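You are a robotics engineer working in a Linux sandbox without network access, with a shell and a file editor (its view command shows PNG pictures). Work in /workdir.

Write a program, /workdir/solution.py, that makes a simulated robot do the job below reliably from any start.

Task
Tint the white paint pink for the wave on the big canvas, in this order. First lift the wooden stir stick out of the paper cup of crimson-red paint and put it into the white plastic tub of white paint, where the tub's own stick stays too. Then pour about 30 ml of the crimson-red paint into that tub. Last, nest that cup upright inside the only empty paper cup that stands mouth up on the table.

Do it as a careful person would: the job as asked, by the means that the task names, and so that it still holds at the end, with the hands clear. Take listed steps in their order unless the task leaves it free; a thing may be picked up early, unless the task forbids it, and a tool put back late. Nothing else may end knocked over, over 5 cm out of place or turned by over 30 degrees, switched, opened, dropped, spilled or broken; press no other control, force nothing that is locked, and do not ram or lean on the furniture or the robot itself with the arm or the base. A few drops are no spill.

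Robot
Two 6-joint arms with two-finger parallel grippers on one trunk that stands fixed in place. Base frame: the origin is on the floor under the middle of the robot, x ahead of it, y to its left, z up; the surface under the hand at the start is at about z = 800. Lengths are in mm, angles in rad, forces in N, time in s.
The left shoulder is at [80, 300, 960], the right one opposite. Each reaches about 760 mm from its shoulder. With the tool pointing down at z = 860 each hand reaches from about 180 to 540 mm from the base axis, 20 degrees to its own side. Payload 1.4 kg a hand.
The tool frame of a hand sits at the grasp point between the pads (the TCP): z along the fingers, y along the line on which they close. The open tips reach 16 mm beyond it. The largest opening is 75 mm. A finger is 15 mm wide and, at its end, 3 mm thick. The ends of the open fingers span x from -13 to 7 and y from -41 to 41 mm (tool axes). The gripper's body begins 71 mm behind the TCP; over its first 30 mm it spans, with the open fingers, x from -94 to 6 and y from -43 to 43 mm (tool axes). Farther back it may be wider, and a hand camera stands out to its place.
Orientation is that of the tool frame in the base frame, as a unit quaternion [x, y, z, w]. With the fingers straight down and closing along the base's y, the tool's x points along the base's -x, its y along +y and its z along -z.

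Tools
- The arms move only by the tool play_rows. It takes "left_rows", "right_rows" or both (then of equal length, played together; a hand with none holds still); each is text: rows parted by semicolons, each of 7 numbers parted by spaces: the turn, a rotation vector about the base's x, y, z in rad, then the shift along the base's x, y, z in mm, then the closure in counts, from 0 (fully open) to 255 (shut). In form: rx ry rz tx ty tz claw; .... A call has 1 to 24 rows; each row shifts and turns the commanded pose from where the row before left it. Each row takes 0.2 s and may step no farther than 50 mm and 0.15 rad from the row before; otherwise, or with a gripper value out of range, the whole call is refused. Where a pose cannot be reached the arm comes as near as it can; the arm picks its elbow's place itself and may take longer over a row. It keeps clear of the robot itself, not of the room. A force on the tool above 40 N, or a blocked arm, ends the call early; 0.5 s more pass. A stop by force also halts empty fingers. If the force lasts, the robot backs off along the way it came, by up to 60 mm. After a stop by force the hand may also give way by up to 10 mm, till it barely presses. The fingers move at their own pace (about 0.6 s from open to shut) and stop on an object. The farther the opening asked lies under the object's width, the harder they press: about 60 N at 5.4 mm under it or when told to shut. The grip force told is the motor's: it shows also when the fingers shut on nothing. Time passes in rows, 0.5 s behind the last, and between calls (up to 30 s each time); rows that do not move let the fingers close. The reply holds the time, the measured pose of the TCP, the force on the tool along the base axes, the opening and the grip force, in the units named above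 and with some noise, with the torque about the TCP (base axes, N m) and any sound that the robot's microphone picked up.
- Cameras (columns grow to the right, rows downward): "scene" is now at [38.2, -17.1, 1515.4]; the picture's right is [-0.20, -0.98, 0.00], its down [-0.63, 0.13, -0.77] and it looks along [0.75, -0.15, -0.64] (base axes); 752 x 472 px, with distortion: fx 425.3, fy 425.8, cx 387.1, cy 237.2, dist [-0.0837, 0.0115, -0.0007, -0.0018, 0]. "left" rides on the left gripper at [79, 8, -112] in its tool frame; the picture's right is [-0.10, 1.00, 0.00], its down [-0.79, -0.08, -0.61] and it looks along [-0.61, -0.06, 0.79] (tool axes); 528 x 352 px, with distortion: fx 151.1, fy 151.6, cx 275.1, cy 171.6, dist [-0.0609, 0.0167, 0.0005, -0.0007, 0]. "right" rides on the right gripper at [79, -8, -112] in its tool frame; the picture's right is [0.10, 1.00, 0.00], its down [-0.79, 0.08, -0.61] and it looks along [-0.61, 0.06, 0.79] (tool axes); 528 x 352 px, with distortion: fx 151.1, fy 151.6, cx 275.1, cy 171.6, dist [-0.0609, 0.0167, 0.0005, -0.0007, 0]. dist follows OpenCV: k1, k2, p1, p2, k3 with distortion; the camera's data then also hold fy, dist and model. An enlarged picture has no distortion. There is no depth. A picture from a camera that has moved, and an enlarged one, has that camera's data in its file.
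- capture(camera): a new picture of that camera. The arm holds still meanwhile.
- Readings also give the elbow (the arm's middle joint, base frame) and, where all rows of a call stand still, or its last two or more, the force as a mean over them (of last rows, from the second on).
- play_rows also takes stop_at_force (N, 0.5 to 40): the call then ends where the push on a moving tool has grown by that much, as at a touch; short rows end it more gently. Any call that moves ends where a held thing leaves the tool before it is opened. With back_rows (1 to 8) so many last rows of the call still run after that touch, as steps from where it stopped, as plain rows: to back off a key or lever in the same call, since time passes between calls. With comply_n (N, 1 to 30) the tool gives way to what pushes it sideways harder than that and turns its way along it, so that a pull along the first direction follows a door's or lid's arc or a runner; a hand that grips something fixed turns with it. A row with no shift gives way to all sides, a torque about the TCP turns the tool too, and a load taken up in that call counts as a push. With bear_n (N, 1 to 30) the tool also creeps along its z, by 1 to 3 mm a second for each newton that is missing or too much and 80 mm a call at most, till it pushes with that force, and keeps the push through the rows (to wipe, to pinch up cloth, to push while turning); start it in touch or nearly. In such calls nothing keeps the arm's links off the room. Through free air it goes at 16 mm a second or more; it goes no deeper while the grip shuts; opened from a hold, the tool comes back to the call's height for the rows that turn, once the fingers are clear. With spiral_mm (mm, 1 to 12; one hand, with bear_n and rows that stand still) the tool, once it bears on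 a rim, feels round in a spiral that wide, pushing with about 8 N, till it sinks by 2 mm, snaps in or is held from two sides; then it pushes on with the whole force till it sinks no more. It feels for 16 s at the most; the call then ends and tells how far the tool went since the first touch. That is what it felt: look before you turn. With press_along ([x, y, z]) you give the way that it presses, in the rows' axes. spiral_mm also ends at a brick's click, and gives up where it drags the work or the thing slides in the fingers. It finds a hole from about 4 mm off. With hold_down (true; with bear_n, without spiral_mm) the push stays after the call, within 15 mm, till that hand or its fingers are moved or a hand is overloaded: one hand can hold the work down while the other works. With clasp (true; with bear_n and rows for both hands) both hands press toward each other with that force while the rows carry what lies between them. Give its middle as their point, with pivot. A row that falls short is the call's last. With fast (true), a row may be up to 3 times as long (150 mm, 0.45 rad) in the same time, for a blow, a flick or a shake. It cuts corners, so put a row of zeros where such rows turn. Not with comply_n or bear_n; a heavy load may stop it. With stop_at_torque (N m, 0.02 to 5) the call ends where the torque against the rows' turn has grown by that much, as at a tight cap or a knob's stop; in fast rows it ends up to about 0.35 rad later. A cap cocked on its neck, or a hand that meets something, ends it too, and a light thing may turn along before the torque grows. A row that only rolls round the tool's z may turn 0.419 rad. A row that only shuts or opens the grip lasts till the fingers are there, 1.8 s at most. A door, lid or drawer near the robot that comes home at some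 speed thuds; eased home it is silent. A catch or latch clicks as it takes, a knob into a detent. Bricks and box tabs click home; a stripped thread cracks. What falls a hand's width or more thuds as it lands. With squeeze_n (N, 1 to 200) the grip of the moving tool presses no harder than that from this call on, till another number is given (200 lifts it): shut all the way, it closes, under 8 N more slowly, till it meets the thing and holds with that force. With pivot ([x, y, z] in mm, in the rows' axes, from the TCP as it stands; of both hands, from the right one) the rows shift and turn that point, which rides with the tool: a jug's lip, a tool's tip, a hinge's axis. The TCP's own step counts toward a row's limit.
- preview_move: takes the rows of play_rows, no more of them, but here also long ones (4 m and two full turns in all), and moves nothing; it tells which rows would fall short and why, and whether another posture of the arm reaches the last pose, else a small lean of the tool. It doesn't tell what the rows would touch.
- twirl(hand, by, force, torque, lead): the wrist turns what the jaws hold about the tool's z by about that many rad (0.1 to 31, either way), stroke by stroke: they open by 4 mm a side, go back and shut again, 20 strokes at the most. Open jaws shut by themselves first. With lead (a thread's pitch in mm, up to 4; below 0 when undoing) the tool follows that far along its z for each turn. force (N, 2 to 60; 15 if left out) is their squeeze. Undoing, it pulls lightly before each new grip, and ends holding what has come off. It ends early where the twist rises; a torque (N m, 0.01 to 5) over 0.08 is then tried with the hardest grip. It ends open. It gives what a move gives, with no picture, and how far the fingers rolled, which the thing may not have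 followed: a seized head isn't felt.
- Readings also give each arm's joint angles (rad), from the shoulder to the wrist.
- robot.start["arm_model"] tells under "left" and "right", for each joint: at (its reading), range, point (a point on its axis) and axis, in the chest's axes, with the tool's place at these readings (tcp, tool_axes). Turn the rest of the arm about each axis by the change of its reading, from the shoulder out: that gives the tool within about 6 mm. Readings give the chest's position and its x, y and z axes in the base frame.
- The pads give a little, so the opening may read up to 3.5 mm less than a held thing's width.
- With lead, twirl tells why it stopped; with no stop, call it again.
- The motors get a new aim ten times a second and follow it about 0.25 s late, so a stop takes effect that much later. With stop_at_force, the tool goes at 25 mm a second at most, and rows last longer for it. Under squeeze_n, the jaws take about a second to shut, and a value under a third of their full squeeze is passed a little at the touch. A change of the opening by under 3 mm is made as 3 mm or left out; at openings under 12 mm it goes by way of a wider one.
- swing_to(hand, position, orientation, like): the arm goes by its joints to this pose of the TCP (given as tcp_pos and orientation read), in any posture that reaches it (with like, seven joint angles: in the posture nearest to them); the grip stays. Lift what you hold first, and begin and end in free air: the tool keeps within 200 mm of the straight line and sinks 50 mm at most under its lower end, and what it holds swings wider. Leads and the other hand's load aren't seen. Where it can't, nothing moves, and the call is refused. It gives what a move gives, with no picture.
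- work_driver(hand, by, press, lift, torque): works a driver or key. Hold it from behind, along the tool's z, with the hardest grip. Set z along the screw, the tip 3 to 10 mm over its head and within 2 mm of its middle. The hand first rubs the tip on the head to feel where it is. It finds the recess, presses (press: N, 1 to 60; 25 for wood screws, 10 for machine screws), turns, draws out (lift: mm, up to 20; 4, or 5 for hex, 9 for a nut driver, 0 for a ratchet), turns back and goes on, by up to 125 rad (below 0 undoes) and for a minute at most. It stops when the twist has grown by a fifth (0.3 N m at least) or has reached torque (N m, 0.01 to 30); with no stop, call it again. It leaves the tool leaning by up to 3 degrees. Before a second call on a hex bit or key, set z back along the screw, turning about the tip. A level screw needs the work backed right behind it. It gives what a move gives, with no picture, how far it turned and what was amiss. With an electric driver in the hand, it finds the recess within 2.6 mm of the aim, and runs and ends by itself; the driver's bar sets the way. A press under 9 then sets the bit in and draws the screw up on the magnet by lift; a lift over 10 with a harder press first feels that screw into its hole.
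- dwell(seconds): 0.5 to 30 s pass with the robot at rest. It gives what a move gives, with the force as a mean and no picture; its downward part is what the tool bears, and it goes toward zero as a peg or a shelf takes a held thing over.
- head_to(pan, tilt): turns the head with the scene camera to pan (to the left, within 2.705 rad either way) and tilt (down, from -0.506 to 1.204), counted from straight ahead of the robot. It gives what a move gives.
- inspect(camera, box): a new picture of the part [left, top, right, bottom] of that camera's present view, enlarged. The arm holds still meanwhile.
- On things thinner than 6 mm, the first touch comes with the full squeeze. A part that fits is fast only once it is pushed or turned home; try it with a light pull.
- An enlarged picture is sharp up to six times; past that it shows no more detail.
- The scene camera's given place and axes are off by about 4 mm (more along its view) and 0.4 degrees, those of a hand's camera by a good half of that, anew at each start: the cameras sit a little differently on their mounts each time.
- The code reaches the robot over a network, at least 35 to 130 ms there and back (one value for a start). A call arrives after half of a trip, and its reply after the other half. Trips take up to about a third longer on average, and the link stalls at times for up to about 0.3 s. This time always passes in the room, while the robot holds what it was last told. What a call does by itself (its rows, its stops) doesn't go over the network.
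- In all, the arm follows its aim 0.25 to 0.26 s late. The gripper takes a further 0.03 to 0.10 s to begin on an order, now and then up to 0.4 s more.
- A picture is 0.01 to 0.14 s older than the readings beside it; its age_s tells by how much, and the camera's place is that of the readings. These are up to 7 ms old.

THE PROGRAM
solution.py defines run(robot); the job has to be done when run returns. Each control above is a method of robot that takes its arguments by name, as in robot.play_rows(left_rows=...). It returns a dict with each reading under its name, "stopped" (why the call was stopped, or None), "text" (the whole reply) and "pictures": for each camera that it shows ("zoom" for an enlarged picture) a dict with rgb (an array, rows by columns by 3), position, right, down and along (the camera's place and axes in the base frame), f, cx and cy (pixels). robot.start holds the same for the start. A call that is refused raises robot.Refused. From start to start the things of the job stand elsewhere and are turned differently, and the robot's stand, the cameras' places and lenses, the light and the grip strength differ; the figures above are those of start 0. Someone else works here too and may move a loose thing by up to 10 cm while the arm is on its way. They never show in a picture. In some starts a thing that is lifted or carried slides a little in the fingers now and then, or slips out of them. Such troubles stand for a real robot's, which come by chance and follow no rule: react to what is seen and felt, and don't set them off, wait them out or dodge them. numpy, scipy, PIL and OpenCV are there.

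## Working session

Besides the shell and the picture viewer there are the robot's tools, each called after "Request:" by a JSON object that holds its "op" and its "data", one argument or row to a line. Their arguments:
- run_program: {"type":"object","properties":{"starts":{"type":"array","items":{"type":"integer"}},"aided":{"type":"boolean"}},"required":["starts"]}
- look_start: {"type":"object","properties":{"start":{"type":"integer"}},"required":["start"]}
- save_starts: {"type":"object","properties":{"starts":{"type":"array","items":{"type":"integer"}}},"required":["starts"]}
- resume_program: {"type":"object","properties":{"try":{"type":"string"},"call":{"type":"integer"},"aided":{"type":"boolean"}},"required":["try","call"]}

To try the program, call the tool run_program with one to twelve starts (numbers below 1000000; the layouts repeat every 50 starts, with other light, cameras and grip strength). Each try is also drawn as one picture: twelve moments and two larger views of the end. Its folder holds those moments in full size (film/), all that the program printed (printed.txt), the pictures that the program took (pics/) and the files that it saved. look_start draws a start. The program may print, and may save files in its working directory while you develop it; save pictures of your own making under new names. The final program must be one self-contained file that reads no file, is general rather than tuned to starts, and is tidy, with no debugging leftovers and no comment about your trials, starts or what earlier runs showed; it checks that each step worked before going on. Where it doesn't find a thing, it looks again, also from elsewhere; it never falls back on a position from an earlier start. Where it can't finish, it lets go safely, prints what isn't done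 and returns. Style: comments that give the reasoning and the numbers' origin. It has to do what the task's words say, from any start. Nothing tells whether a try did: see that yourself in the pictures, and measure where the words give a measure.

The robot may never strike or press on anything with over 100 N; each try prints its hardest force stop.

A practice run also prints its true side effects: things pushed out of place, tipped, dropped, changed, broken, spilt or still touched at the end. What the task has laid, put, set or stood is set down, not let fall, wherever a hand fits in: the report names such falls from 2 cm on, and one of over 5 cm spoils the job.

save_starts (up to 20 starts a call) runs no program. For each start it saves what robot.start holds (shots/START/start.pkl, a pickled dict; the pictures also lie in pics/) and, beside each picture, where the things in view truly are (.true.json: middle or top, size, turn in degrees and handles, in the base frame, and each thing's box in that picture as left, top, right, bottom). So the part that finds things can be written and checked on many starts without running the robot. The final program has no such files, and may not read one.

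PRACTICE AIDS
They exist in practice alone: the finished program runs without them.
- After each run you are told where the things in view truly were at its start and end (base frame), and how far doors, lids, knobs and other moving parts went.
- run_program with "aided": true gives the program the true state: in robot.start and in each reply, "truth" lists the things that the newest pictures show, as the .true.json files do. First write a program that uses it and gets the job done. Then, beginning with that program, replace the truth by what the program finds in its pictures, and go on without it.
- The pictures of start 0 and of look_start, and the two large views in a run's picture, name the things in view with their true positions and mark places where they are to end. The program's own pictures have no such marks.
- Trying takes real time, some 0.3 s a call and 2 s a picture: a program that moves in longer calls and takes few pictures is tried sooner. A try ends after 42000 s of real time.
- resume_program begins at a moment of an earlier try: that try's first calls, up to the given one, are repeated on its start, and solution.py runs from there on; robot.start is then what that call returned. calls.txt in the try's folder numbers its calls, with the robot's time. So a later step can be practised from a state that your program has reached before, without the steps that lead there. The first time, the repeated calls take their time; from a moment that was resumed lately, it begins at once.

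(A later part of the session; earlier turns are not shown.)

View /workdir/tmp/m.png

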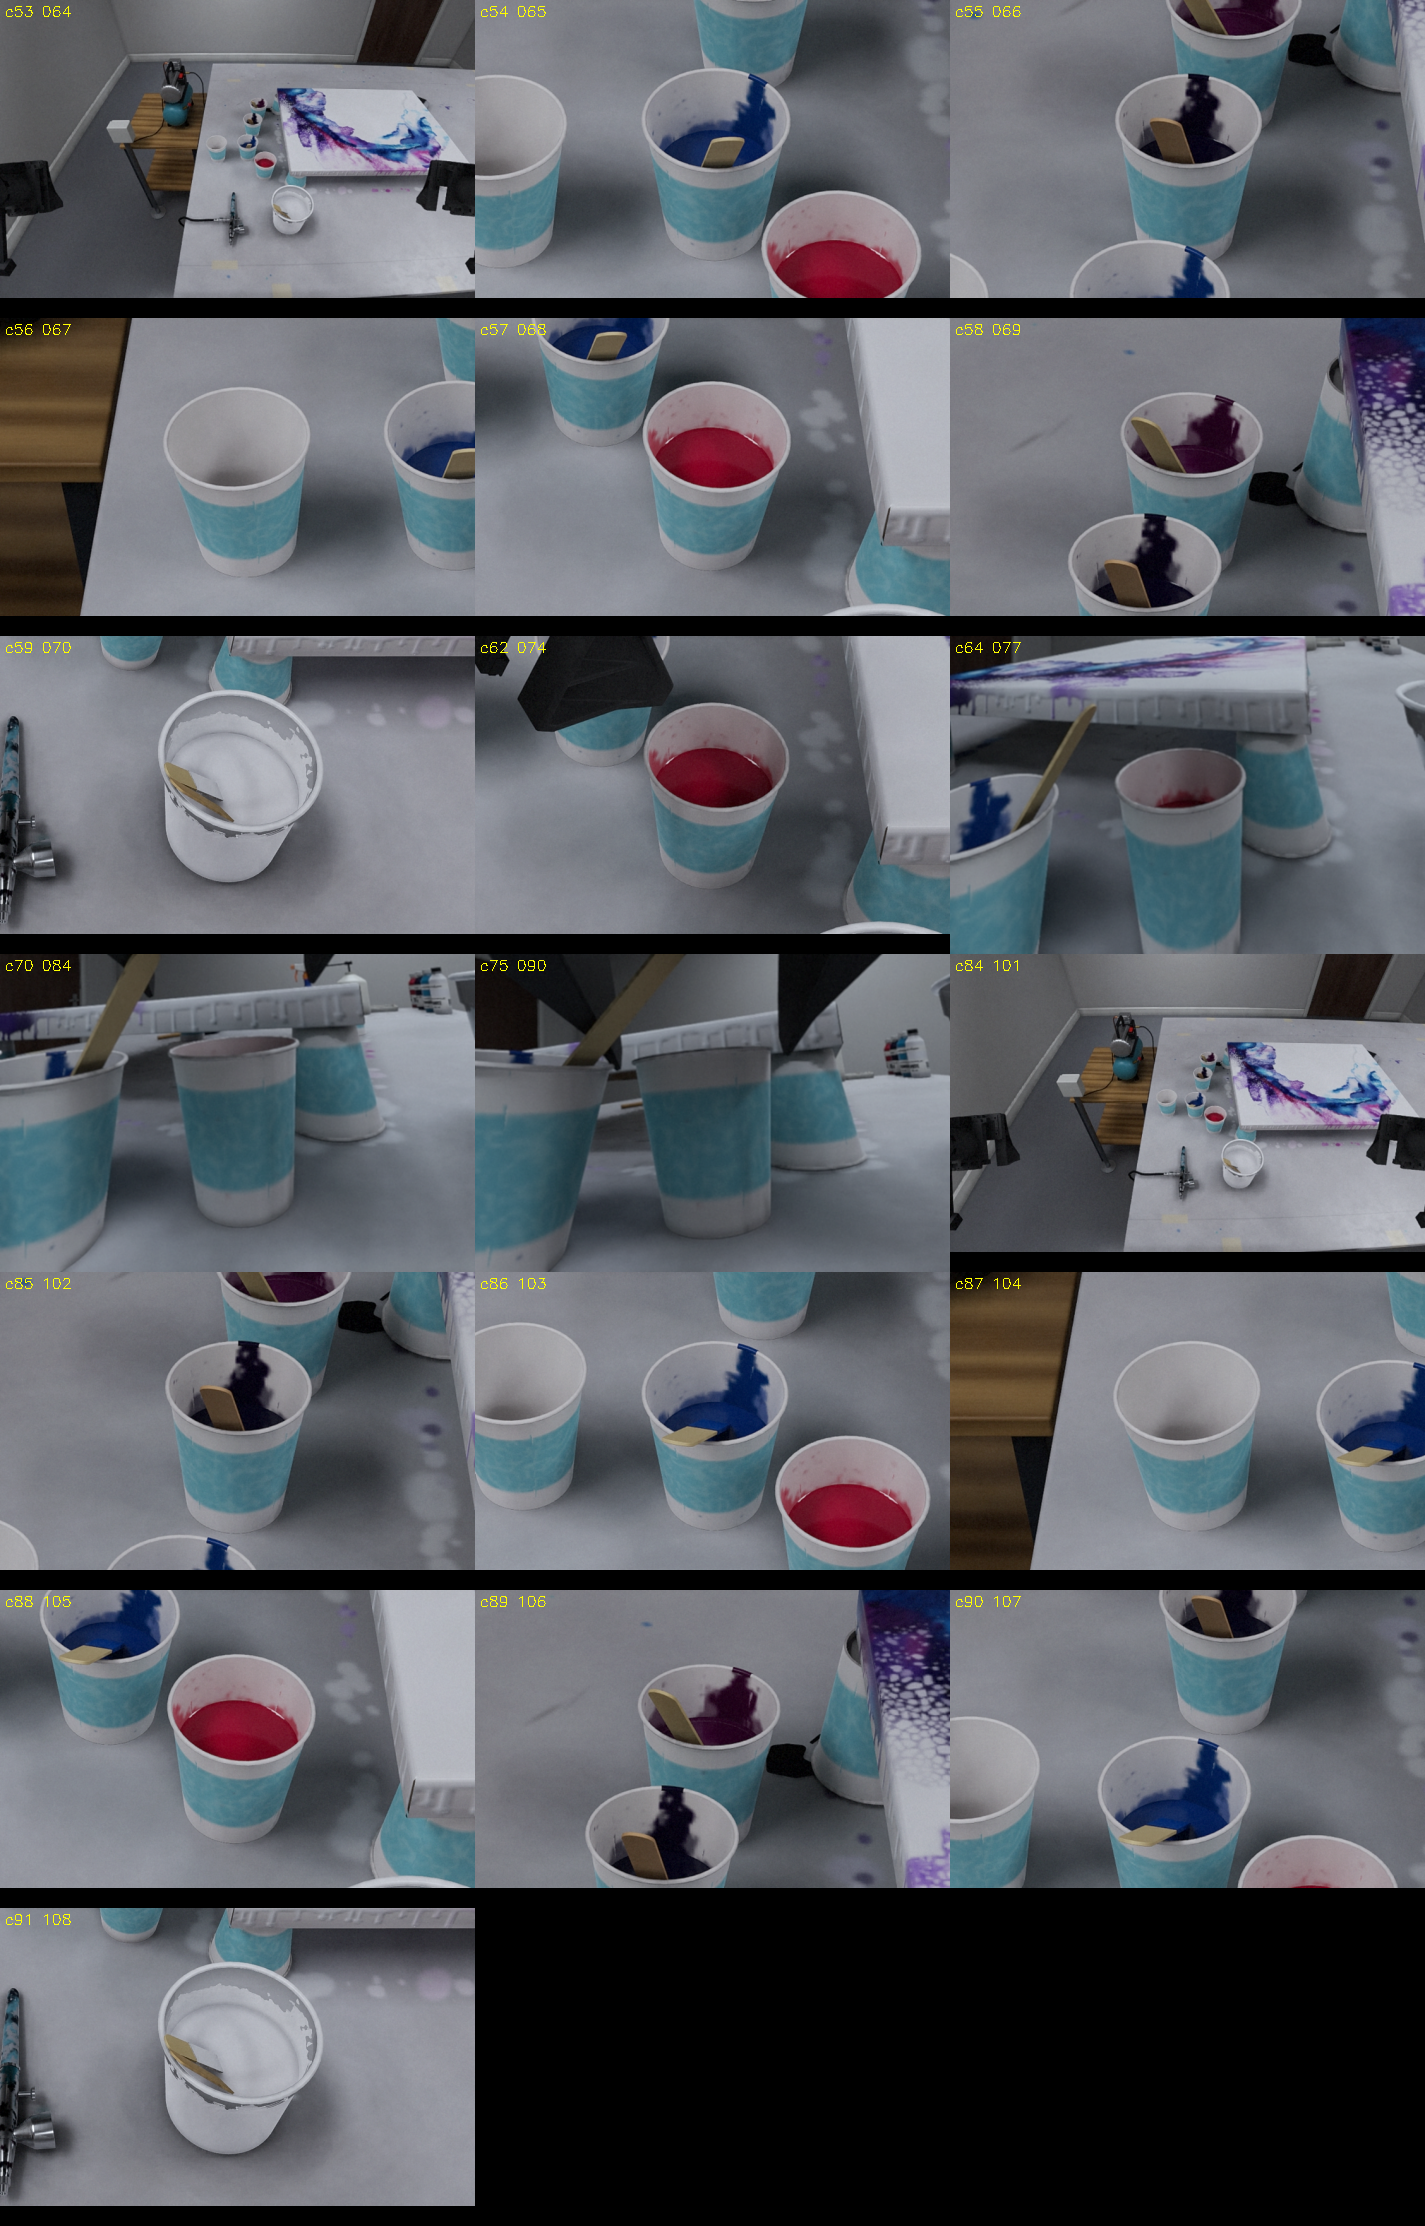

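```bash
cd /workdir; wc -l dev/*.py; cat dev/a_geom.py dev/b_vision.py
```

```text
   188 dev/a_geom.py
    37 dev/arm0.py
   452 dev/b_vision.py
   132 dev/c_space.py
   261 dev/d_arm.py
    19 dev/dbg.py
    36 dev/e1.py
   183 dev/e_plan.py
   370 dev/f_job.py
    48 dev/kin.py
    60 dev/p1.py
    44 dev/p2.py
    37 dev/p3.py
    28 dev/p4.py
    24 dev/p5.py
    84 dev/z_dbg.py
  2003 total
from functools import lru_cache, partial

import cv2
import numpy as np
from scipy.ndimage import gaussian_filter1d, map_coordinates, maximum_filter1d
from scipy.spatial.transform import Rotation

rad = np.radians
UP = np.array([0.0, 0.0, 1.0])

# Sizes of the things in mm, measured in enlarged pictures.
TABLE = 800.0
CUP_H, CUP_R0, CUP_FLARE = 78.0, 25.4, 0.125    # wall radius = CUP_R0 + CUP_FLARE * height
CUP_FLOOR = 4.5
CUP_WIDTH = 70.0                                # between the fingers, before it gives
CUP_BAND = (15.6, 60.1)                         # heights of the teal band's edges
CUP_BEAD = (35.6, 76.3)                         # radius and height of the rolled rim's middle
NESTED = 29.0                                   # how far one cup stands out of another
TUB_H, TUB_R0, TUB_FLARE = 108.0, 44.0, 0.098
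TUB_BEAD = (57.3, 106.0)
STICK_L, STICK_W = 150.0, 15.0
# A stick at rest has its foot in the pot's far corner and lies on the rim: the foot's place along
# its lean, the foot's height, the slope and the length that shows bare from any side.
STICK_IN_CUP, STICK_IN_TUB = (-22.0, 5.6, rad(55), 55.0), (-39.7, 4.4, rad(49), 32.0)
# A finger's inner and outer outline as its camera sees them, in tool axes at the full opening.
FINGER_EDGES = (((-11.2, 37.5, 10), (-38.5, 37.5, -30), 1), ((6, 41.1, 12), (6, 42.9, 2), -1))
CANVAS_SIZE = (487.0, 615.0)                    # as seen from the head, with its near side
CANVAS_TOP = TABLE + 108.0                      # a 30 mm frame on upturned cups
OVERHEAD = TABLE + 142.0                        # the sticks' tops, at 130, are the tallest things
CLUTTER_TOP = TABLE + 32.0                      # the airbrush, the tallest thing that lies flat

MAP_STEP = 3.0                                  # the table as a map: cell (i, j) lies at MAP[i, j]
MAP = np.stack(np.meshgrid(np.arange(150, 1300, MAP_STEP), np.arange(-900, 700, MAP_STEP), [0.0], indexing="ij"), -1)[:, :, 0]


class Trouble(Exception):
    """A step did not work as planned."""


# ---------------------------------------------------------------- geometry

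def unit(v):
    v = np.asarray(v, float)
    return v / np.linalg.norm(v, axis=-1, keepdims=True)


def turn(vector):
    return Rotation.from_rotvec(vector).as_matrix()


def turn_vector(matrix):
    return Rotation.from_matrix(matrix).as_rotvec()


def turn_onto(a, b):
    """The least turn that takes direction a to direction b."""
    axis = np.cross(a, b)
    sine = np.linalg.norm(axis)
    return turn(axis / max(sine, 1e-12) * np.arctan2(sine, np.dot(a, b)))


def heading(angle):
    angle = np.asarray(angle, float)
    return np.stack([np.cos(angle), np.sin(angle), 0 * angle], -1)


def bearing(v):
    return np.arctan2(v[..., 1], v[..., 0])


def tool_axes(azimuth, pitch):
    """Fingers toward azimuth, dipped by pitch, closing level, the camera below them."""
    z = heading(azimuth) * np.cos(pitch) - UP * np.sin(pitch)
    y = heading(azimuth + np.pi / 2)
    return np.column_stack([np.cross(y, z), y, z])


def tilting(azimuth, angle):
    """The turn that leans an upright thing's top toward azimuth."""
    return turn(angle * heading(azimuth + np.pi / 2))


def between(a, b, fractions):
    """Poses (position, axes) on the straight way from pose a to pose b."""
    v = turn_vector(b[1] @ a[1].T)
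    return [(a[0] + t * (b[0] - a[0]), turn(t * v) @ a[1]) for t in fractions]


def shifted(pose, by):
    return pose[0] + by, pose[1]


def turned(pose, matrix, pivot):
    return pivot + matrix @ (pose[0] - pivot), matrix @ pose[1]


def to_rectangle(points, middle, azimuth, size):
    """How far points lie beside a level rectangle; negative inside it."""
    d = points - middle
    return np.maximum(np.abs(d @ heading(azimuth)) - size[0] / 2, np.abs(d @ heading(azimuth + np.pi / 2)) - size[1] / 2)


def project(view, points):
    d = np.asarray(points, float) - view["position"]
    depth = np.maximum(d @ view["along"], 1e-3)
    x, y = d @ view["right"] / depth, d @ view["down"] / depth
    if "dist" in view:
        k1, k2, p1, p2, k3 = view["dist"]
        r2 = np.minimum(x * x + y * y, 6.0)     # the lens formula holds only inside the picture
        s = 1 + r2 * (k1 + r2 * (k2 + r2 * k3))
        x, y = (x * s + 2 * p1 * x * y + p2 * (r2 + 2 * x * x),
                y * s + 2 * p2 * x * y + p1 * (r2 + 2 * y * y))
    return np.stack([view["cx"] + view["f"] * x, view["cy"] + view.get("fy", view["f"]) * y], -1)


def rays(view, pixels):
    pixels = np.asarray(pixels, float)
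    lens = np.array([[view["f"], 0, view["cx"]], [0, view.get("fy", view["f"]), view["cy"]], [0, 0, 1]])
    xy = cv2.undistortPoints(pixels.reshape(-1, 1, 2), lens, np.asarray(view.get("dist", np.zeros(5)), float))
    xy = xy.reshape(pixels.shape)
    return unit(view["along"] + xy[..., :1] * view["right"] + xy[..., 1:] * view["down"])


def on_level(view, pixels, z):
    d = rays(view, pixels)
    return view["position"] + d * ((z - view["position"][2]) / d[..., 2:])


def on_table(view, foot):
    """A pot's fitted foot is some mm off along the view; the table's height sets that right."""
    return on_level(view, project(view, foot + 50 * UP), TABLE + 50) - 50 * UP


class Kinematics:
    """Closed-form joint angles of one arm: a swivel, three parallel hinges, wrist yaw and roll."""

    def __init__(self, start, side):
        model = start["arm_model"][side]
        point = np.array(model["point"]) + start["chest position"]
        tcp = np.array(model["tcp"]) + start["chest position"]
        x, _, z = np.array(model["tool_axes"])
        self.swivel = point[0]
        self.shoulder = np.array([np.linalg.norm((point[1] - point[0])[:2]), point[1][2]])
        self.upper = np.linalg.norm(point[3] - point[1])
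        self.fore = np.linalg.norm(point[4] - point[3])
        # The last two axes cross in the wrist's middle.
        self.wrist = np.array([(point[6] - tcp) @ x, 0.0, (point[5] - tcp) @ z])
        self.link = (point[5] - point[4]) @ z
        fore = point[4] - point[3]
        self.crook = model["at"][1] + model["at"][3] - np.arctan2(np.hypot(*fore[:2]), fore[2])
        self.limits = np.array(model["range"])[[1, 3, 4, 5, 6]]

    def solve(self, poses):
        """Joint angles (pose, joint), and how far the arm could still stretch in mm."""
        p, axes = np.array([q[0] for q in poses]), np.array([q[1] for q in poses])
        w = p + axes @ self.wrist - self.swivel * [1, 1, 0]
        out = heading(bearing(w))
        across = np.cross(UP, out)
        z = axes[:, :, 2]
        dip = np.arctan2((z * out).sum(1), z[:, 2]) % (2 * np.pi)
        yaw = np.arcsin(np.clip((z * across).sum(1), -1, 1))
        flat = unit(across - z * (z * across).sum(1, keepdims=True))
        roll = np.arctan2((flat * axes[:, :, 0]).sum(1), (flat * axes[:, :, 1]).sum(1))
        r = np.hypot(w[:, 0], w[:, 1]) - self.shoulder[0] - self.link * np.sin(dip)
        h = w[:, 2] - self.shoulder[1] - self.link * np.cos(dip)
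        span, a, b = np.hypot(r, h), self.upper, self.fore
        bend = np.arccos(np.clip((span ** 2 - a * a - b * b) / (2 * a * b), -1, 1))
        lean = np.arctan2(r, h) - np.arctan2(b * np.sin(bend), a + b * np.cos(bend))
        elbow = bend + self.crook
        return np.stack([bearing(w), lean, elbow, dip - lean - elbow, np.pi / 2 + yaw, roll], 1), a + b - span

    def slack(self, poses):
        """How far each pose lies inside the arm's range in mm; 0.1 rad to a joint's end counts as 20."""
        q, stretch = self.solve(poses)
        room = np.minimum(q[:, 1:] - self.limits[:, 0], self.limits[:, 1] - q[:, 1:]).min(1)
        return np.minimum(stretch, 200 * room)

    def place(self, q):
        """The pose for six joint angles as solve counts them."""
        out, across = heading(q[0]), heading(q[0] + np.pi / 2)
        dip = q[1] + q[2] + q[3]
        w = self.swivel * [1, 1, 0] + self.shoulder[0] * out + self.shoulder[1] * UP
        for length, angle in ((self.upper, q[1]), (self.fore, q[1] + q[2] - self.crook), (self.link, dip)):
            w = w + length * (np.sin(angle) * out + np.cos(angle) * UP)
        z = np.sin(dip) * out + np.cos(dip) * UP
        axes = np.column_stack([np.cross(across, z), across, z])
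        axes = axes @ turn([np.pi / 2 - q[4], 0, 0]) @ turn([0, 0, q[5]])
        return w - axes @ self.wrist, axes


# ---------------------------------------------------------------- seeing

LEAST_SHOWN = 0.3       # of an outline; a cup's rim alone is a third of it


def channel(view, name):
    """A colour measure of the picture, made once. Ratios don't depend on the light's strength."""
    if "planes" not in view:
        rgb = cv2.GaussianBlur(view["rgb"].astype(np.float32), (0, 0), 0.8)
        # Table, walls and cups are grey or white: what tint they show is the camera's cast.
        pixels = rgb[::4, ::4].reshape(-1, 3)
        grey = pixels[(np.ptp(pixels, axis=1) < 0.3 * pixels.max(1)) & (pixels.max(1) > 50)]
        cast = np.median(grey / grey.mean(1, keepdims=True), 0) if len(grey) > 200 else 1
        view["planes"] = (rgb / cast).transpose(2, 0, 1)
    if name not in view:
        r, g, b = view["planes"]
        total = r + g + b + 30
        view[name] = {"teal": lambda: (g + b - 2 * r) / total,
                      "red": lambda: 2 * (r - np.maximum(g, b)) / total,
                      "violet": lambda: (b - g) / total,
                      "pink": lambda: (r - g) / total,
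                      "wood": lambda: (np.minimum(r, 1.35 * g) + np.minimum(g, r) - 2 * b) / total,
                      "colour": lambda: np.ptp(view["planes"], axis=0) / total,
                      "red light": lambda: np.log(r + 10),
                      "green light": lambda: np.log(g + 10),
                      "light": lambda: np.log(total)}[name]()
    return view[name]


def sample(image, pixels):
    pixels = np.asarray(pixels)
    return map_coordinates(image, [pixels[..., 1], pixels[..., 0]], order=1, cval=np.nan)


def shows(view, points):
    """Which points lie in the picture, and behind none of the things that the view lists as screens."""
    pixels = project(view, points)
    shown = ((pixels >= 3) & (pixels < np.array(view["rgb"].shape[1::-1]) - 3)).all(-1)
    lines = view["position"] + np.linspace(0.1, 0.95, 25)[:, None, None] * (points - view["position"])
    for distance in view.get("screens", ()):
        shown &= distance(lines).min(0) > 0
    return shown


def ring(base, axis, radius, height, angles, toward):
    """Points on a round thing; angle 0 faces the point `toward`."""
    e1 = unit((toward - base) - axis * np.dot(toward - base, axis))
    radius, height, angles = (a[..., None] for a in np.broadcast_arrays(radius, height, angles))
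    return base + height * axis + radius * (np.cos(angles) * e1 + np.sin(angles) * np.cross(axis, e1))


def side_angle(base, axis, r0, flare, eye):
    """Where a cone's outline lies, counted round it from the side that faces the eye."""
    height = np.dot(eye - base, axis)
    away = np.linalg.norm(eye - base - height * axis)
    return np.arccos(np.clip((r0 + flare * height) / away, -0.95, 0.95))


def cup_radius(height):
    return CUP_R0 + CUP_FLARE * np.asarray(height)


def tub_radius(height):
    return TUB_R0 + TUB_FLARE * np.asarray(height)


def fit_edges(view, outline, guess, sigma, reaches):
    """Draws a model onto the picture's edges.

    outline(params) gives curves as (points, direction across the curve, channel, kind, least
    strength); kind is "fall" (the channel drops along that direction), "step" (it changes either
    way) or a bright ridge's half width in mm. Each pass looks `reach` mm to both sides of each
    curve and solves for the params, which sigma ties loosely to the guess. Returns them and the
    share of the model's points in view that lie on an edge; that is 0 if too few are in view.
    """
    guess, sigma = np.asarray(guess, float), np.asarray(sigma, float)
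    params = guess.copy()
    for reach in reaches:
        curves = outline(params)
        found, normals, strong, scales = [], [], [], []
        for points, across, name, kind, least in curves:
            pixels = project(view, points)
            scale = view["f"] / max(np.mean((points - view["position"]) @ view["along"]), 20.0)
            n = unit(np.gradient(pixels, axis=0)[:, ::-1] * [1, -1] + 1e-9)
            n *= np.sign(((project(view, points + across) - pixels) * n).sum(1, keepdims=True) + 1e-9)
            offsets = np.linspace(-1, 1, 61) * max(reach * scale, 1.5)

            def at(more):
                return sample(channel(view, name), pixels[:, None] + (offsets + more)[:, None] * n[:, None])

            if kind not in ("fall", "step"):
                half = max(kind * scale, 1.5)
                response = at(0) + 0.5 * (at(half / 3) + at(-half / 3)) - at(half) - at(-half)
                response = response / 2
            else:
                half = max(0.7 * scale, 1.2)
                response = at(-half) - at(half)
                response = np.abs(response) if kind == "step" else response
            response = np.nan_to_num(response)
            best = (response * (1 - 0.3 * np.linspace(-1, 1, 61) ** 2)).argmax(1)
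            found.append(pixels + offsets[best][:, None] * n)
            normals.append(n)
            strong.append((response[np.arange(len(best)), best] > least) & shows(view, points))
            scales.append(np.full(len(best), scale))
        found, normals, strong, scales = (np.concatenate(a) for a in (found, normals, strong, scales))

        def misses(q):
            pixels = project(view, np.concatenate([c[0] for c in outline(q)]))
            return ((pixels - found) * normals).sum(1) / scales

        slope = np.stack([(misses(params + d) - misses(params)) / d.sum()
                          for d in np.diag(np.minimum(sigma, 1.0) * 0.01)], 1)
        noise = np.maximum(reach / 6, 0.4 / scales)
        miss, step = misses(params), np.zeros(len(params))
        for widen in (6, 4, 2.5, 1.5, 1, 1):
            weight = strong / (1 + ((miss + slope @ step) / (noise * widen)) ** 2) ** 2 / noise ** 2
            step = np.linalg.solve(slope.T @ (slope * weight[:, None]) + np.diag(sigma ** -2.0),
                                   (guess - params) / sigma ** 2 - slope.T @ (weight * miss))
        params = params + step
    hits = strong & (np.abs(misses(params)) < np.maximum(0.7, 1.0 / scales))
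    shown = shows(view, np.concatenate([c[0] for c in outline(params)]))
    return params, hits[shown].mean() if shown.mean() > LEAST_SHOWN else 0.0


def fit_round(view, outline, base, axis, place, lean, reaches):
< truncated lines 334-366 >
...ts - base - heights[:, None] * axis), "teal", "fall", 0.07))
    return curves


def cup_rim(eye, base, axis):
    points = ring(base, axis, *CUP_BEAD, np.linspace(0, 2 * np.pi, 60, endpoint=False), eye)
    return points, unit(points - base - CUP_BEAD[1] * axis), "light", 1.7, 0.03


def band_score(view, feet, axis=UP):
    """For each place of a cup's foot: how well a teal band between two white ones shows there."""
    middle, eye = feet.mean(0), view["position"]
    side = side_angle(middle, axis, CUP_R0, CUP_FLARE, eye)
    angles = np.linspace(-0.8, 0.8, 7) * side

    def teal(radius, heights, angles):
        offsets = ring(middle, axis, radius, heights, angles, eye).reshape(-1, 3) - middle
        values = sample(channel(view, "teal"), project(view, feet[:, None] + offsets))
        return np.clip((np.nan_to_num(values, nan=0.17) - 0.1) / 0.14, 0, 1).mean(1)

    inner, outer = np.array([[20.0], [38.0], [56.0]]), np.array([[5.0], [11.0], [65.0], [70.0]])
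    beside = teal(cup_radius(inner) + 5, inner, np.array([side, -side]))
    return teal(cup_radius(inner), inner, angles) - teal(cup_radius(outer), outer, angles) - 0.4 * beside


def standing_cup_outline(eye, base, axis):
    """Seen edge on, the rim shows no ridge and is left out."""
    from_above = bool(unit(eye - base - CUP_H * axis) @ axis > 0.12)
    return lambda *pose: cup_outline(*pose) + [cup_rim(*pose)] * from_above


def misplaced(eye, seen, seen_axis, base):
    """How far a camera is from where it is thought to be, if it sees so what stands upright at base."""
    return base + turn_onto(seen_axis, UP) @ (eye - seen) - eye


def fit_cup(view, base, search=25.0, lean=0.2):
    """The standing cup near base, seen by a camera that is up to `search` mm off.

    Where its band is partly hidden, a wide search runs to a neighbour's, so narrower ones are tried too.
    """
    eye = view["position"]
    guesses = [best_place(view, lambda feet: band_score(view, feet), base, part * search)[0] for part in (1.4, 0.7)]
    fits = [fit_round(view, standing_cup_outline(eye, base, UP), guess, UP, 30.0, lean, (8, 6, 4, 3, 2, 1.5, 1.5))
            for guess in guesses + [base]]
    return max(((foot, axis, seen * (np.linalg.norm(misplaced(eye, foot, axis, base)) < search + 15))
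                for foot, axis, seen in fits), key=lambda fit: fit[2])


def fit_held_cup(view, base, axis, closing, width):
    """The cup between the fingers, which flatten it to their width along the line of closing."""
    def outline(eye, base, axis):
        arc = np.linspace(-0.85, 0.85, 30) * side_angle(base, axis, CUP_R0, CUP_FLARE, eye)
        foot = ring(base, axis, CUP_R0, 0.0, arc, eye), -axis, "light", "step", 0.05
        y = unit(closing - axis * (closing @ axis))
        return [(points - np.outer((points - base) @ y, y) * max(1 - width / CUP_WIDTH, 0), *rest)
                for points, *rest in cup_outline(eye, base, axis) + [foot]]

    base = best_place(view, lambda feet: band_score(view, feet, axis), base, 15.0)[0]
    return fit_round(view, outline, base, axis, 15.0, 0.3, (10, 8, 6, 4, 3, 2, 1.5, 1.5))


def tub_outline(eye, base, axis):
    rim = ring(base, axis, *TUB_BEAD, np.linspace(0, 2 * np.pi, 80, endpoint=False), eye)
    side, heights = side_angle(base, axis, TUB_R0, TUB_FLARE, eye), np.linspace(10, 68, 20)
    foot = ring(base, axis, tub_radius(1.0), 2.0, np.linspace(-0.85, 0.85, 30) * side, eye)
    curves = [(rim, unit(rim - base - TUB_BEAD[1] * axis), "light", 3.2, 0.03), (foot, -axis, "light", "fall", 0.04)]
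    for angle in (side, -side):
        points = ring(base, axis, tub_radius(heights), heights, angle, eye)
        curves.append((points, unit(points - base - heights[:, None] * axis), "light", "fall", 0.04))
    return curves


def tub_score(view, feet):
    """For each place of the tub's foot: how well its bright rim and body show there."""
    middle, scores = feet.mean(0), []
    for points, across, _, kind, _ in tub_outline(view["position"], middle, UP):
        def light(by):
            return sample(channel(view, "light"), project(view, feet[:, None] + (points + by * across - middle)[::2]))

        contrast = light(-4) - light(4) if kind == "fall" else light(0) - np.maximum(light(-6), light(6))
        scores.append(np.clip(np.nan_to_num(contrast) / 0.15, -0.3, 1).mean(1))
    return np.average(scores, 0, weights=[3, 1, 1, 1])


def fit_tub(view, base, search=25.0, lean=0.2):
    base = best_place(view, lambda feet: tub_score(view, feet), base, search)[0]
    return fit_round(view, tub_outline, base, UP, 30.0, lean, (8, 6, 4, 3, 2, 1.5, 1.5))


def far_wall(view, name, base, radius, heights, spread, axis=UP):
    """A channel's values (height, angle) on the inside of the wall that faces the camera."""
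    heights, angles = np.asarray(heights, float)[:, None], np.pi + np.linspace(-spread, spread, 61)
    points = ring(base, axis, radius(heights) - 0.5, heights, angles, view["position"])
    return sample(channel(view, name), project(view, points))


def cup_level(view, base):
    """The height at which the red paint meets the far wall: the sharpest rise of green.

    The stain above it fades slowly, and the median along the wall passes over glints and sticks.
    """
    heights = np.arange(20, 72, 0.1)
    green = np.nanmedian(far_wall(view, "green light", base, cup_radius, heights, 0.55), 1)
    return heights[(gaussian_filter1d(green, 4, order=1) - gaussian_filter1d(green, 25, order=1)).argmax()]


def tub_level(view, base):
    """The paint's height in the tub: where pink ends or, while it is white, the dark crease at its edge."""
    heights = np.arange(50, 80, 0.1)
    pink, light = (np.nanmedian(far_wall(view, name, base, tub_radius, heights, 0.9), 1) for name in ("pink", "light"))
    if pink[:50].mean() - pink[-50:].mean() > 0.015:
        return heights[gaussian_filter1d(pink, 8, order=1).argmin()]
    return heights[gaussian_filter1d(light, 12, order=2).argmax()]


def crease(view, base, axis, near):
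    """The height of that crease, near an earlier one, or None. In red light the tint doesn't shift it."""
    heights = near + np.arange(-5, 6, 0.1)
    red = np.nanmedian(far_wall(view, "red light", base, tub_radius, heights, 0.6, axis), 1)
    darkness = gaussian_filter1d(red, 12, order=2)[30:-30]
    return heights[30 + darkness.argmax()] if darkness.max() > 3e-4 else None       # it measures 5 to 9e-4


def content(view, base):
    """What a standing cup holds: "red", "empty" or "other", from its far wall as deep as the near rim lets it show."""
    def wall(name, heights):
        return np.nanmedian(far_wall(view, name, base, cup_radius, heights, 0.35))

    sight = view["position"] - base - CUP_H * UP
    deep = max(CUP_H + 5 - 2 * CUP_BEAD[0] * 0.9 * sight[2] / np.hypot(*sight[:2]), 29) + np.array([0, 3, 6])
    if max(wall("red", [height]) for height in range(20, 36, 3)) > 0.45:
        return "red"
    clean = wall("colour", deep) < 0.08 and wall("light", deep) > wall("light", [66, 69, 72]) - 0.6
    return "empty" if clean else "other"


def inner_cup(view, base):
    """The foot of a second cup that is seated upright in the one at base, or None."""
    inner, axis, seen = fit_round(view, lambda *pose: [cup_rim(*pose), cup_outline(*pose)[0]],
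                                  base + NESTED * UP, UP, 3.0, 0.05, (6, 4, 3, 2, 1.5))
    seated = np.linalg.norm(inner - base - NESTED * UP) < 8 and axis @ UP > np.cos(rad(8))
    return inner if seen > 0.7 and seated else None


def stick_ends(base, lean, rest):
    """Foot and top of a stick that rests across a pot, leaning toward the azimuth `lean`."""
    out, height, slope, _ = rest
    foot = base + out * heading(lean) + height * UP
    return foot, foot + STICK_L * (heading(lean) * np.cos(slope) + UP * np.sin(slope))


def stick_leans(view, base, rest):
    """The azimuths, the clearest first, toward which a stick's bare top stands out of a pot."""
    leans = rad(np.arange(0, 360, 2.0))
    foot, top = stick_ends(base, leans, rest)
    along = unit(top - foot)
    aside = unit(np.cross(along, top - view["position"]))

    def wood(down, by):
        points = top[:, None] - np.multiply.outer(down, along).transpose(1, 0, 2) + by * aside[:, None]
        return np.nan_to_num(sample(channel(view, "wood"), project(view, points)))

    # Both halves of the bare part have to show, or it is a stick that stands behind the pot.
    down = np.linspace(4, rest[3], 12)
    near = np.max([wood(down, by) for by in (-1.5, 0, 1.5)], 0)
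    score = (near - np.maximum(wood(down, -12), wood(down, 12)).clip(0)).reshape(-1, 2, 6).mean(2).min(1)
    score = gaussian_filter1d(score - 0.5 * wood(np.array([-6.0, -10.0]), 0).clip(0).mean(1), 2, mode="wrap")
    peaks = np.flatnonzero((score == maximum_filter1d(score, 17, mode="wrap")) & (score > 0.07))
    return list(leans[peaks[np.argsort(-score[peaks])]])


def wood_area(view, base):
    """The square mm of bare wood that show over the tub's mouth."""
    steps = np.arange(-80, 81.0)
    grid = np.stack(np.meshgrid(steps, steps, [TUB_H]), -1).reshape(-1, 3)
    wood = sample(channel(view, "wood"), project(view, base + grid[np.hypot(grid[:, 0], grid[:, 1]) < 80]))
    return np.sum(np.nan_to_num(wood) > 0.15)


def fit_stick(view, foot, top, edge, bare, place, lean):
    """A stick seen from its face; `bare` mm of it show from the top down, and its red foot if all.

    Returns its foot, its top and the share of its outline that was seen.
    """
    along = unit(top - foot)
    face = np.cross(along, edge)

    def ends(q):
        up = unit(along + q[3] * edge + q[4] * face)
        return top + q[:3] - STICK_L * up, top + q[:3]

    def outline(q):
        low, high = ends(q)
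        up, arc = unit(high - low), np.linspace(-1.0, 1.0, 12)[:, None]
        parts = [(high, up, np.linspace(8, min(bare, 85), 24), "wood")]
        parts += [(low, -up, np.linspace(8, 32, 12), "red")] * (bare >= STICK_L)
        curves = []
        for end, out, lengths, name in parts:
            curves += [(end - lengths[:, None] * out + way * STICK_W / 2 * edge, way * edge, name, "fall", 0.05)
                       for way in (1, -1)]
            round_end = end + 5.5 * (np.cos(arc) - 1) * out + STICK_W / 2 * np.sin(arc) * edge
            curves.append((round_end, out, name, "fall", 0.05))
        return curves

    q, seen = fit_edges(view, outline, np.zeros(5), np.r_[np.full(3, place), lean, lean], (14, 10, 7, 5, 3, 2, 1.5))
    return (*ends(q), seen)


def finger_shift(view, hand):
    """How far the open fingers appear from their place, in tool axes, and the share seen of them."""
    t = np.linspace(0, 1, 20)[:, None]

    def outline(q):
        return [(hand[0] + (q + (a + t * np.subtract(b, a)) * [1, way, 1]) @ hand[1].T,
                 way * inward * hand[1][:, 1], "light", "fall", 0.2)
                for a, b, inward in FINGER_EDGES for way in (1, -1)]

    return fit_edges(view, outline, np.zeros(3), [2, 2, 2], (5, 4, 3, 2, 1.5))


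def top_view(view, name, z):
    """A channel of the picture laid flat on the level z, as a map of the table."""
    return sample(channel(view, name), project(view, MAP + z * UP))


def cup_guesses(view):
    """Feet of possible cups: each teal patch of the picture, tried as a cup's band."""
    count, _, stats, middles = cv2.connectedComponentsWithStats((channel(view, "teal") > 0.17).astype(np.uint8))
    found = []
    for (_, _, wide, high, area), middle in zip(stats[1:], middles[1:]):
        if area < 25 or max(wide, high) > 90:
            continue
        near = on_level(view, middle, TABLE + 38)
        foot = near + 24 * heading(bearing(near - view["position"])) - 38 * UP
        if 200 < foot[0] < 1100 and abs(foot[1]) < 700:
            steps = np.arange(-36, 37, 4.0)
            feet = foot + np.stack(np.meshgrid(steps, steps, [0.0]), -1).reshape(-1, 3)
            scores = band_score(view, feet)
            found.append((scores.max(), feet[scores.argmax()]))
    guesses = []
    for score, foot in sorted(found, key=lambda f: -f[0]):
        if score > 0.35 and all(np.linalg.norm(foot - other) > 50 for other in guesses):
            guesses.append(foot)
    return guesses


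def tub_guess(view):
    """The foot under the best bright ring of the tub's size at the height of its rim."""
    light = np.nan_to_num(top_view(view, "light", TABLE + TUB_BEAD[1])).astype(np.float32)
    score = 0
    for way in heading(np.linspace(0, 2 * np.pi, 32, endpoint=False)):
        inner, rim, outer = (cv2.warpAffine(light, np.array([[1, 0, -way[1] * r], [0, 1, -way[0] * r]]), light.shape[::-1])
                             for r in (TUB_BEAD[0] + np.array([-6.5, 0, 6.5])) / MAP_STEP)
        score = score + np.clip(rim - np.maximum(inner, outer), -0.05, 0.12)
    return MAP.reshape(-1, 3)[score.argmax()] + TABLE * UP


def find_canvas(view):
    """Middle and azimuth of the rectangle with the best edges round the most violet on a pale ground."""
    light = cv2.GaussianBlur(top_view(view, "light", CANVAS_TOP).astype(np.float32), (0, 0), 1.5)
    edges = np.clip(np.nan_to_num(np.hypot(*np.gradient(light))) / 0.03, 0, 1)[::2, ::2]
    violet = np.nan_to_num(top_view(view, "violet", CANVAS_TOP)) > 0.08
    dark = np.nan_to_num(light - np.nanpercentile(light, 90)) < -0.75
    face = np.where(violet, 2, -1 * dark).astype(np.float32)[::2, ::2]
    offsets, best = MAP[:262:2, :262:2] - MAP[130, 130], []
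    for azimuth in rad(np.arange(-90, 90, 2)):
        aside = to_rectangle(offsets, 0, azimuth, CANVAS_SIZE)
        score = sum(cv2.filter2D(image, -1, mask / mask.sum(), borderType=cv2.BORDER_CONSTANT)
                    for image, mask in ((edges, np.abs(aside) < 6), (face, aside < 0)))
        best.append((score.max(), MAP[::2, ::2].reshape(-1, 3)[score.argmax()], azimuth))
    return max(best, key=lambda b: b[0])[1:]


def clutter_map(view, near):
    """For each cell of the map, the way in mm to the nearest one that is not bare table top.

    Tools, hoses and the floor are less than half as bright as the top round the point `near`.
    """
    light = top_view(view, "light", (TABLE + CLUTTER_TOP) / 2 - 6)
    table = np.nanpercentile(light[np.linalg.norm((MAP - near)[..., :2], axis=-1) < 200], 60)
    bare = np.nan_to_num(light - table, nan=-1) > -0.75
    return cv2.distanceTransform(bare.astype(np.uint8), cv2.DIST_L2, 5) * MAP_STEP


def enlarge(robot, camera, view, point, radius):
    """A new, enlarged picture of the ball round a point; view tells where that camera is."""
    look = unit(point - view["position"])
    rim = project(view, ring(point, look, radius, 0.0, np.linspace(0, 2 * np.pi, 12), point + view["down"]))
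    size = np.array(view["rgb"].shape[1::-1])
    low, high = np.clip(rim.min(0), 0, size - 24), np.clip(rim.max(0), 24, size)
    box = [int(v) for v in (*np.minimum(low, high - 24), *np.maximum(high, low + 24))]
    return dict(robot.inspect(camera=camera, box=box)["pictures"]["zoom"])
```

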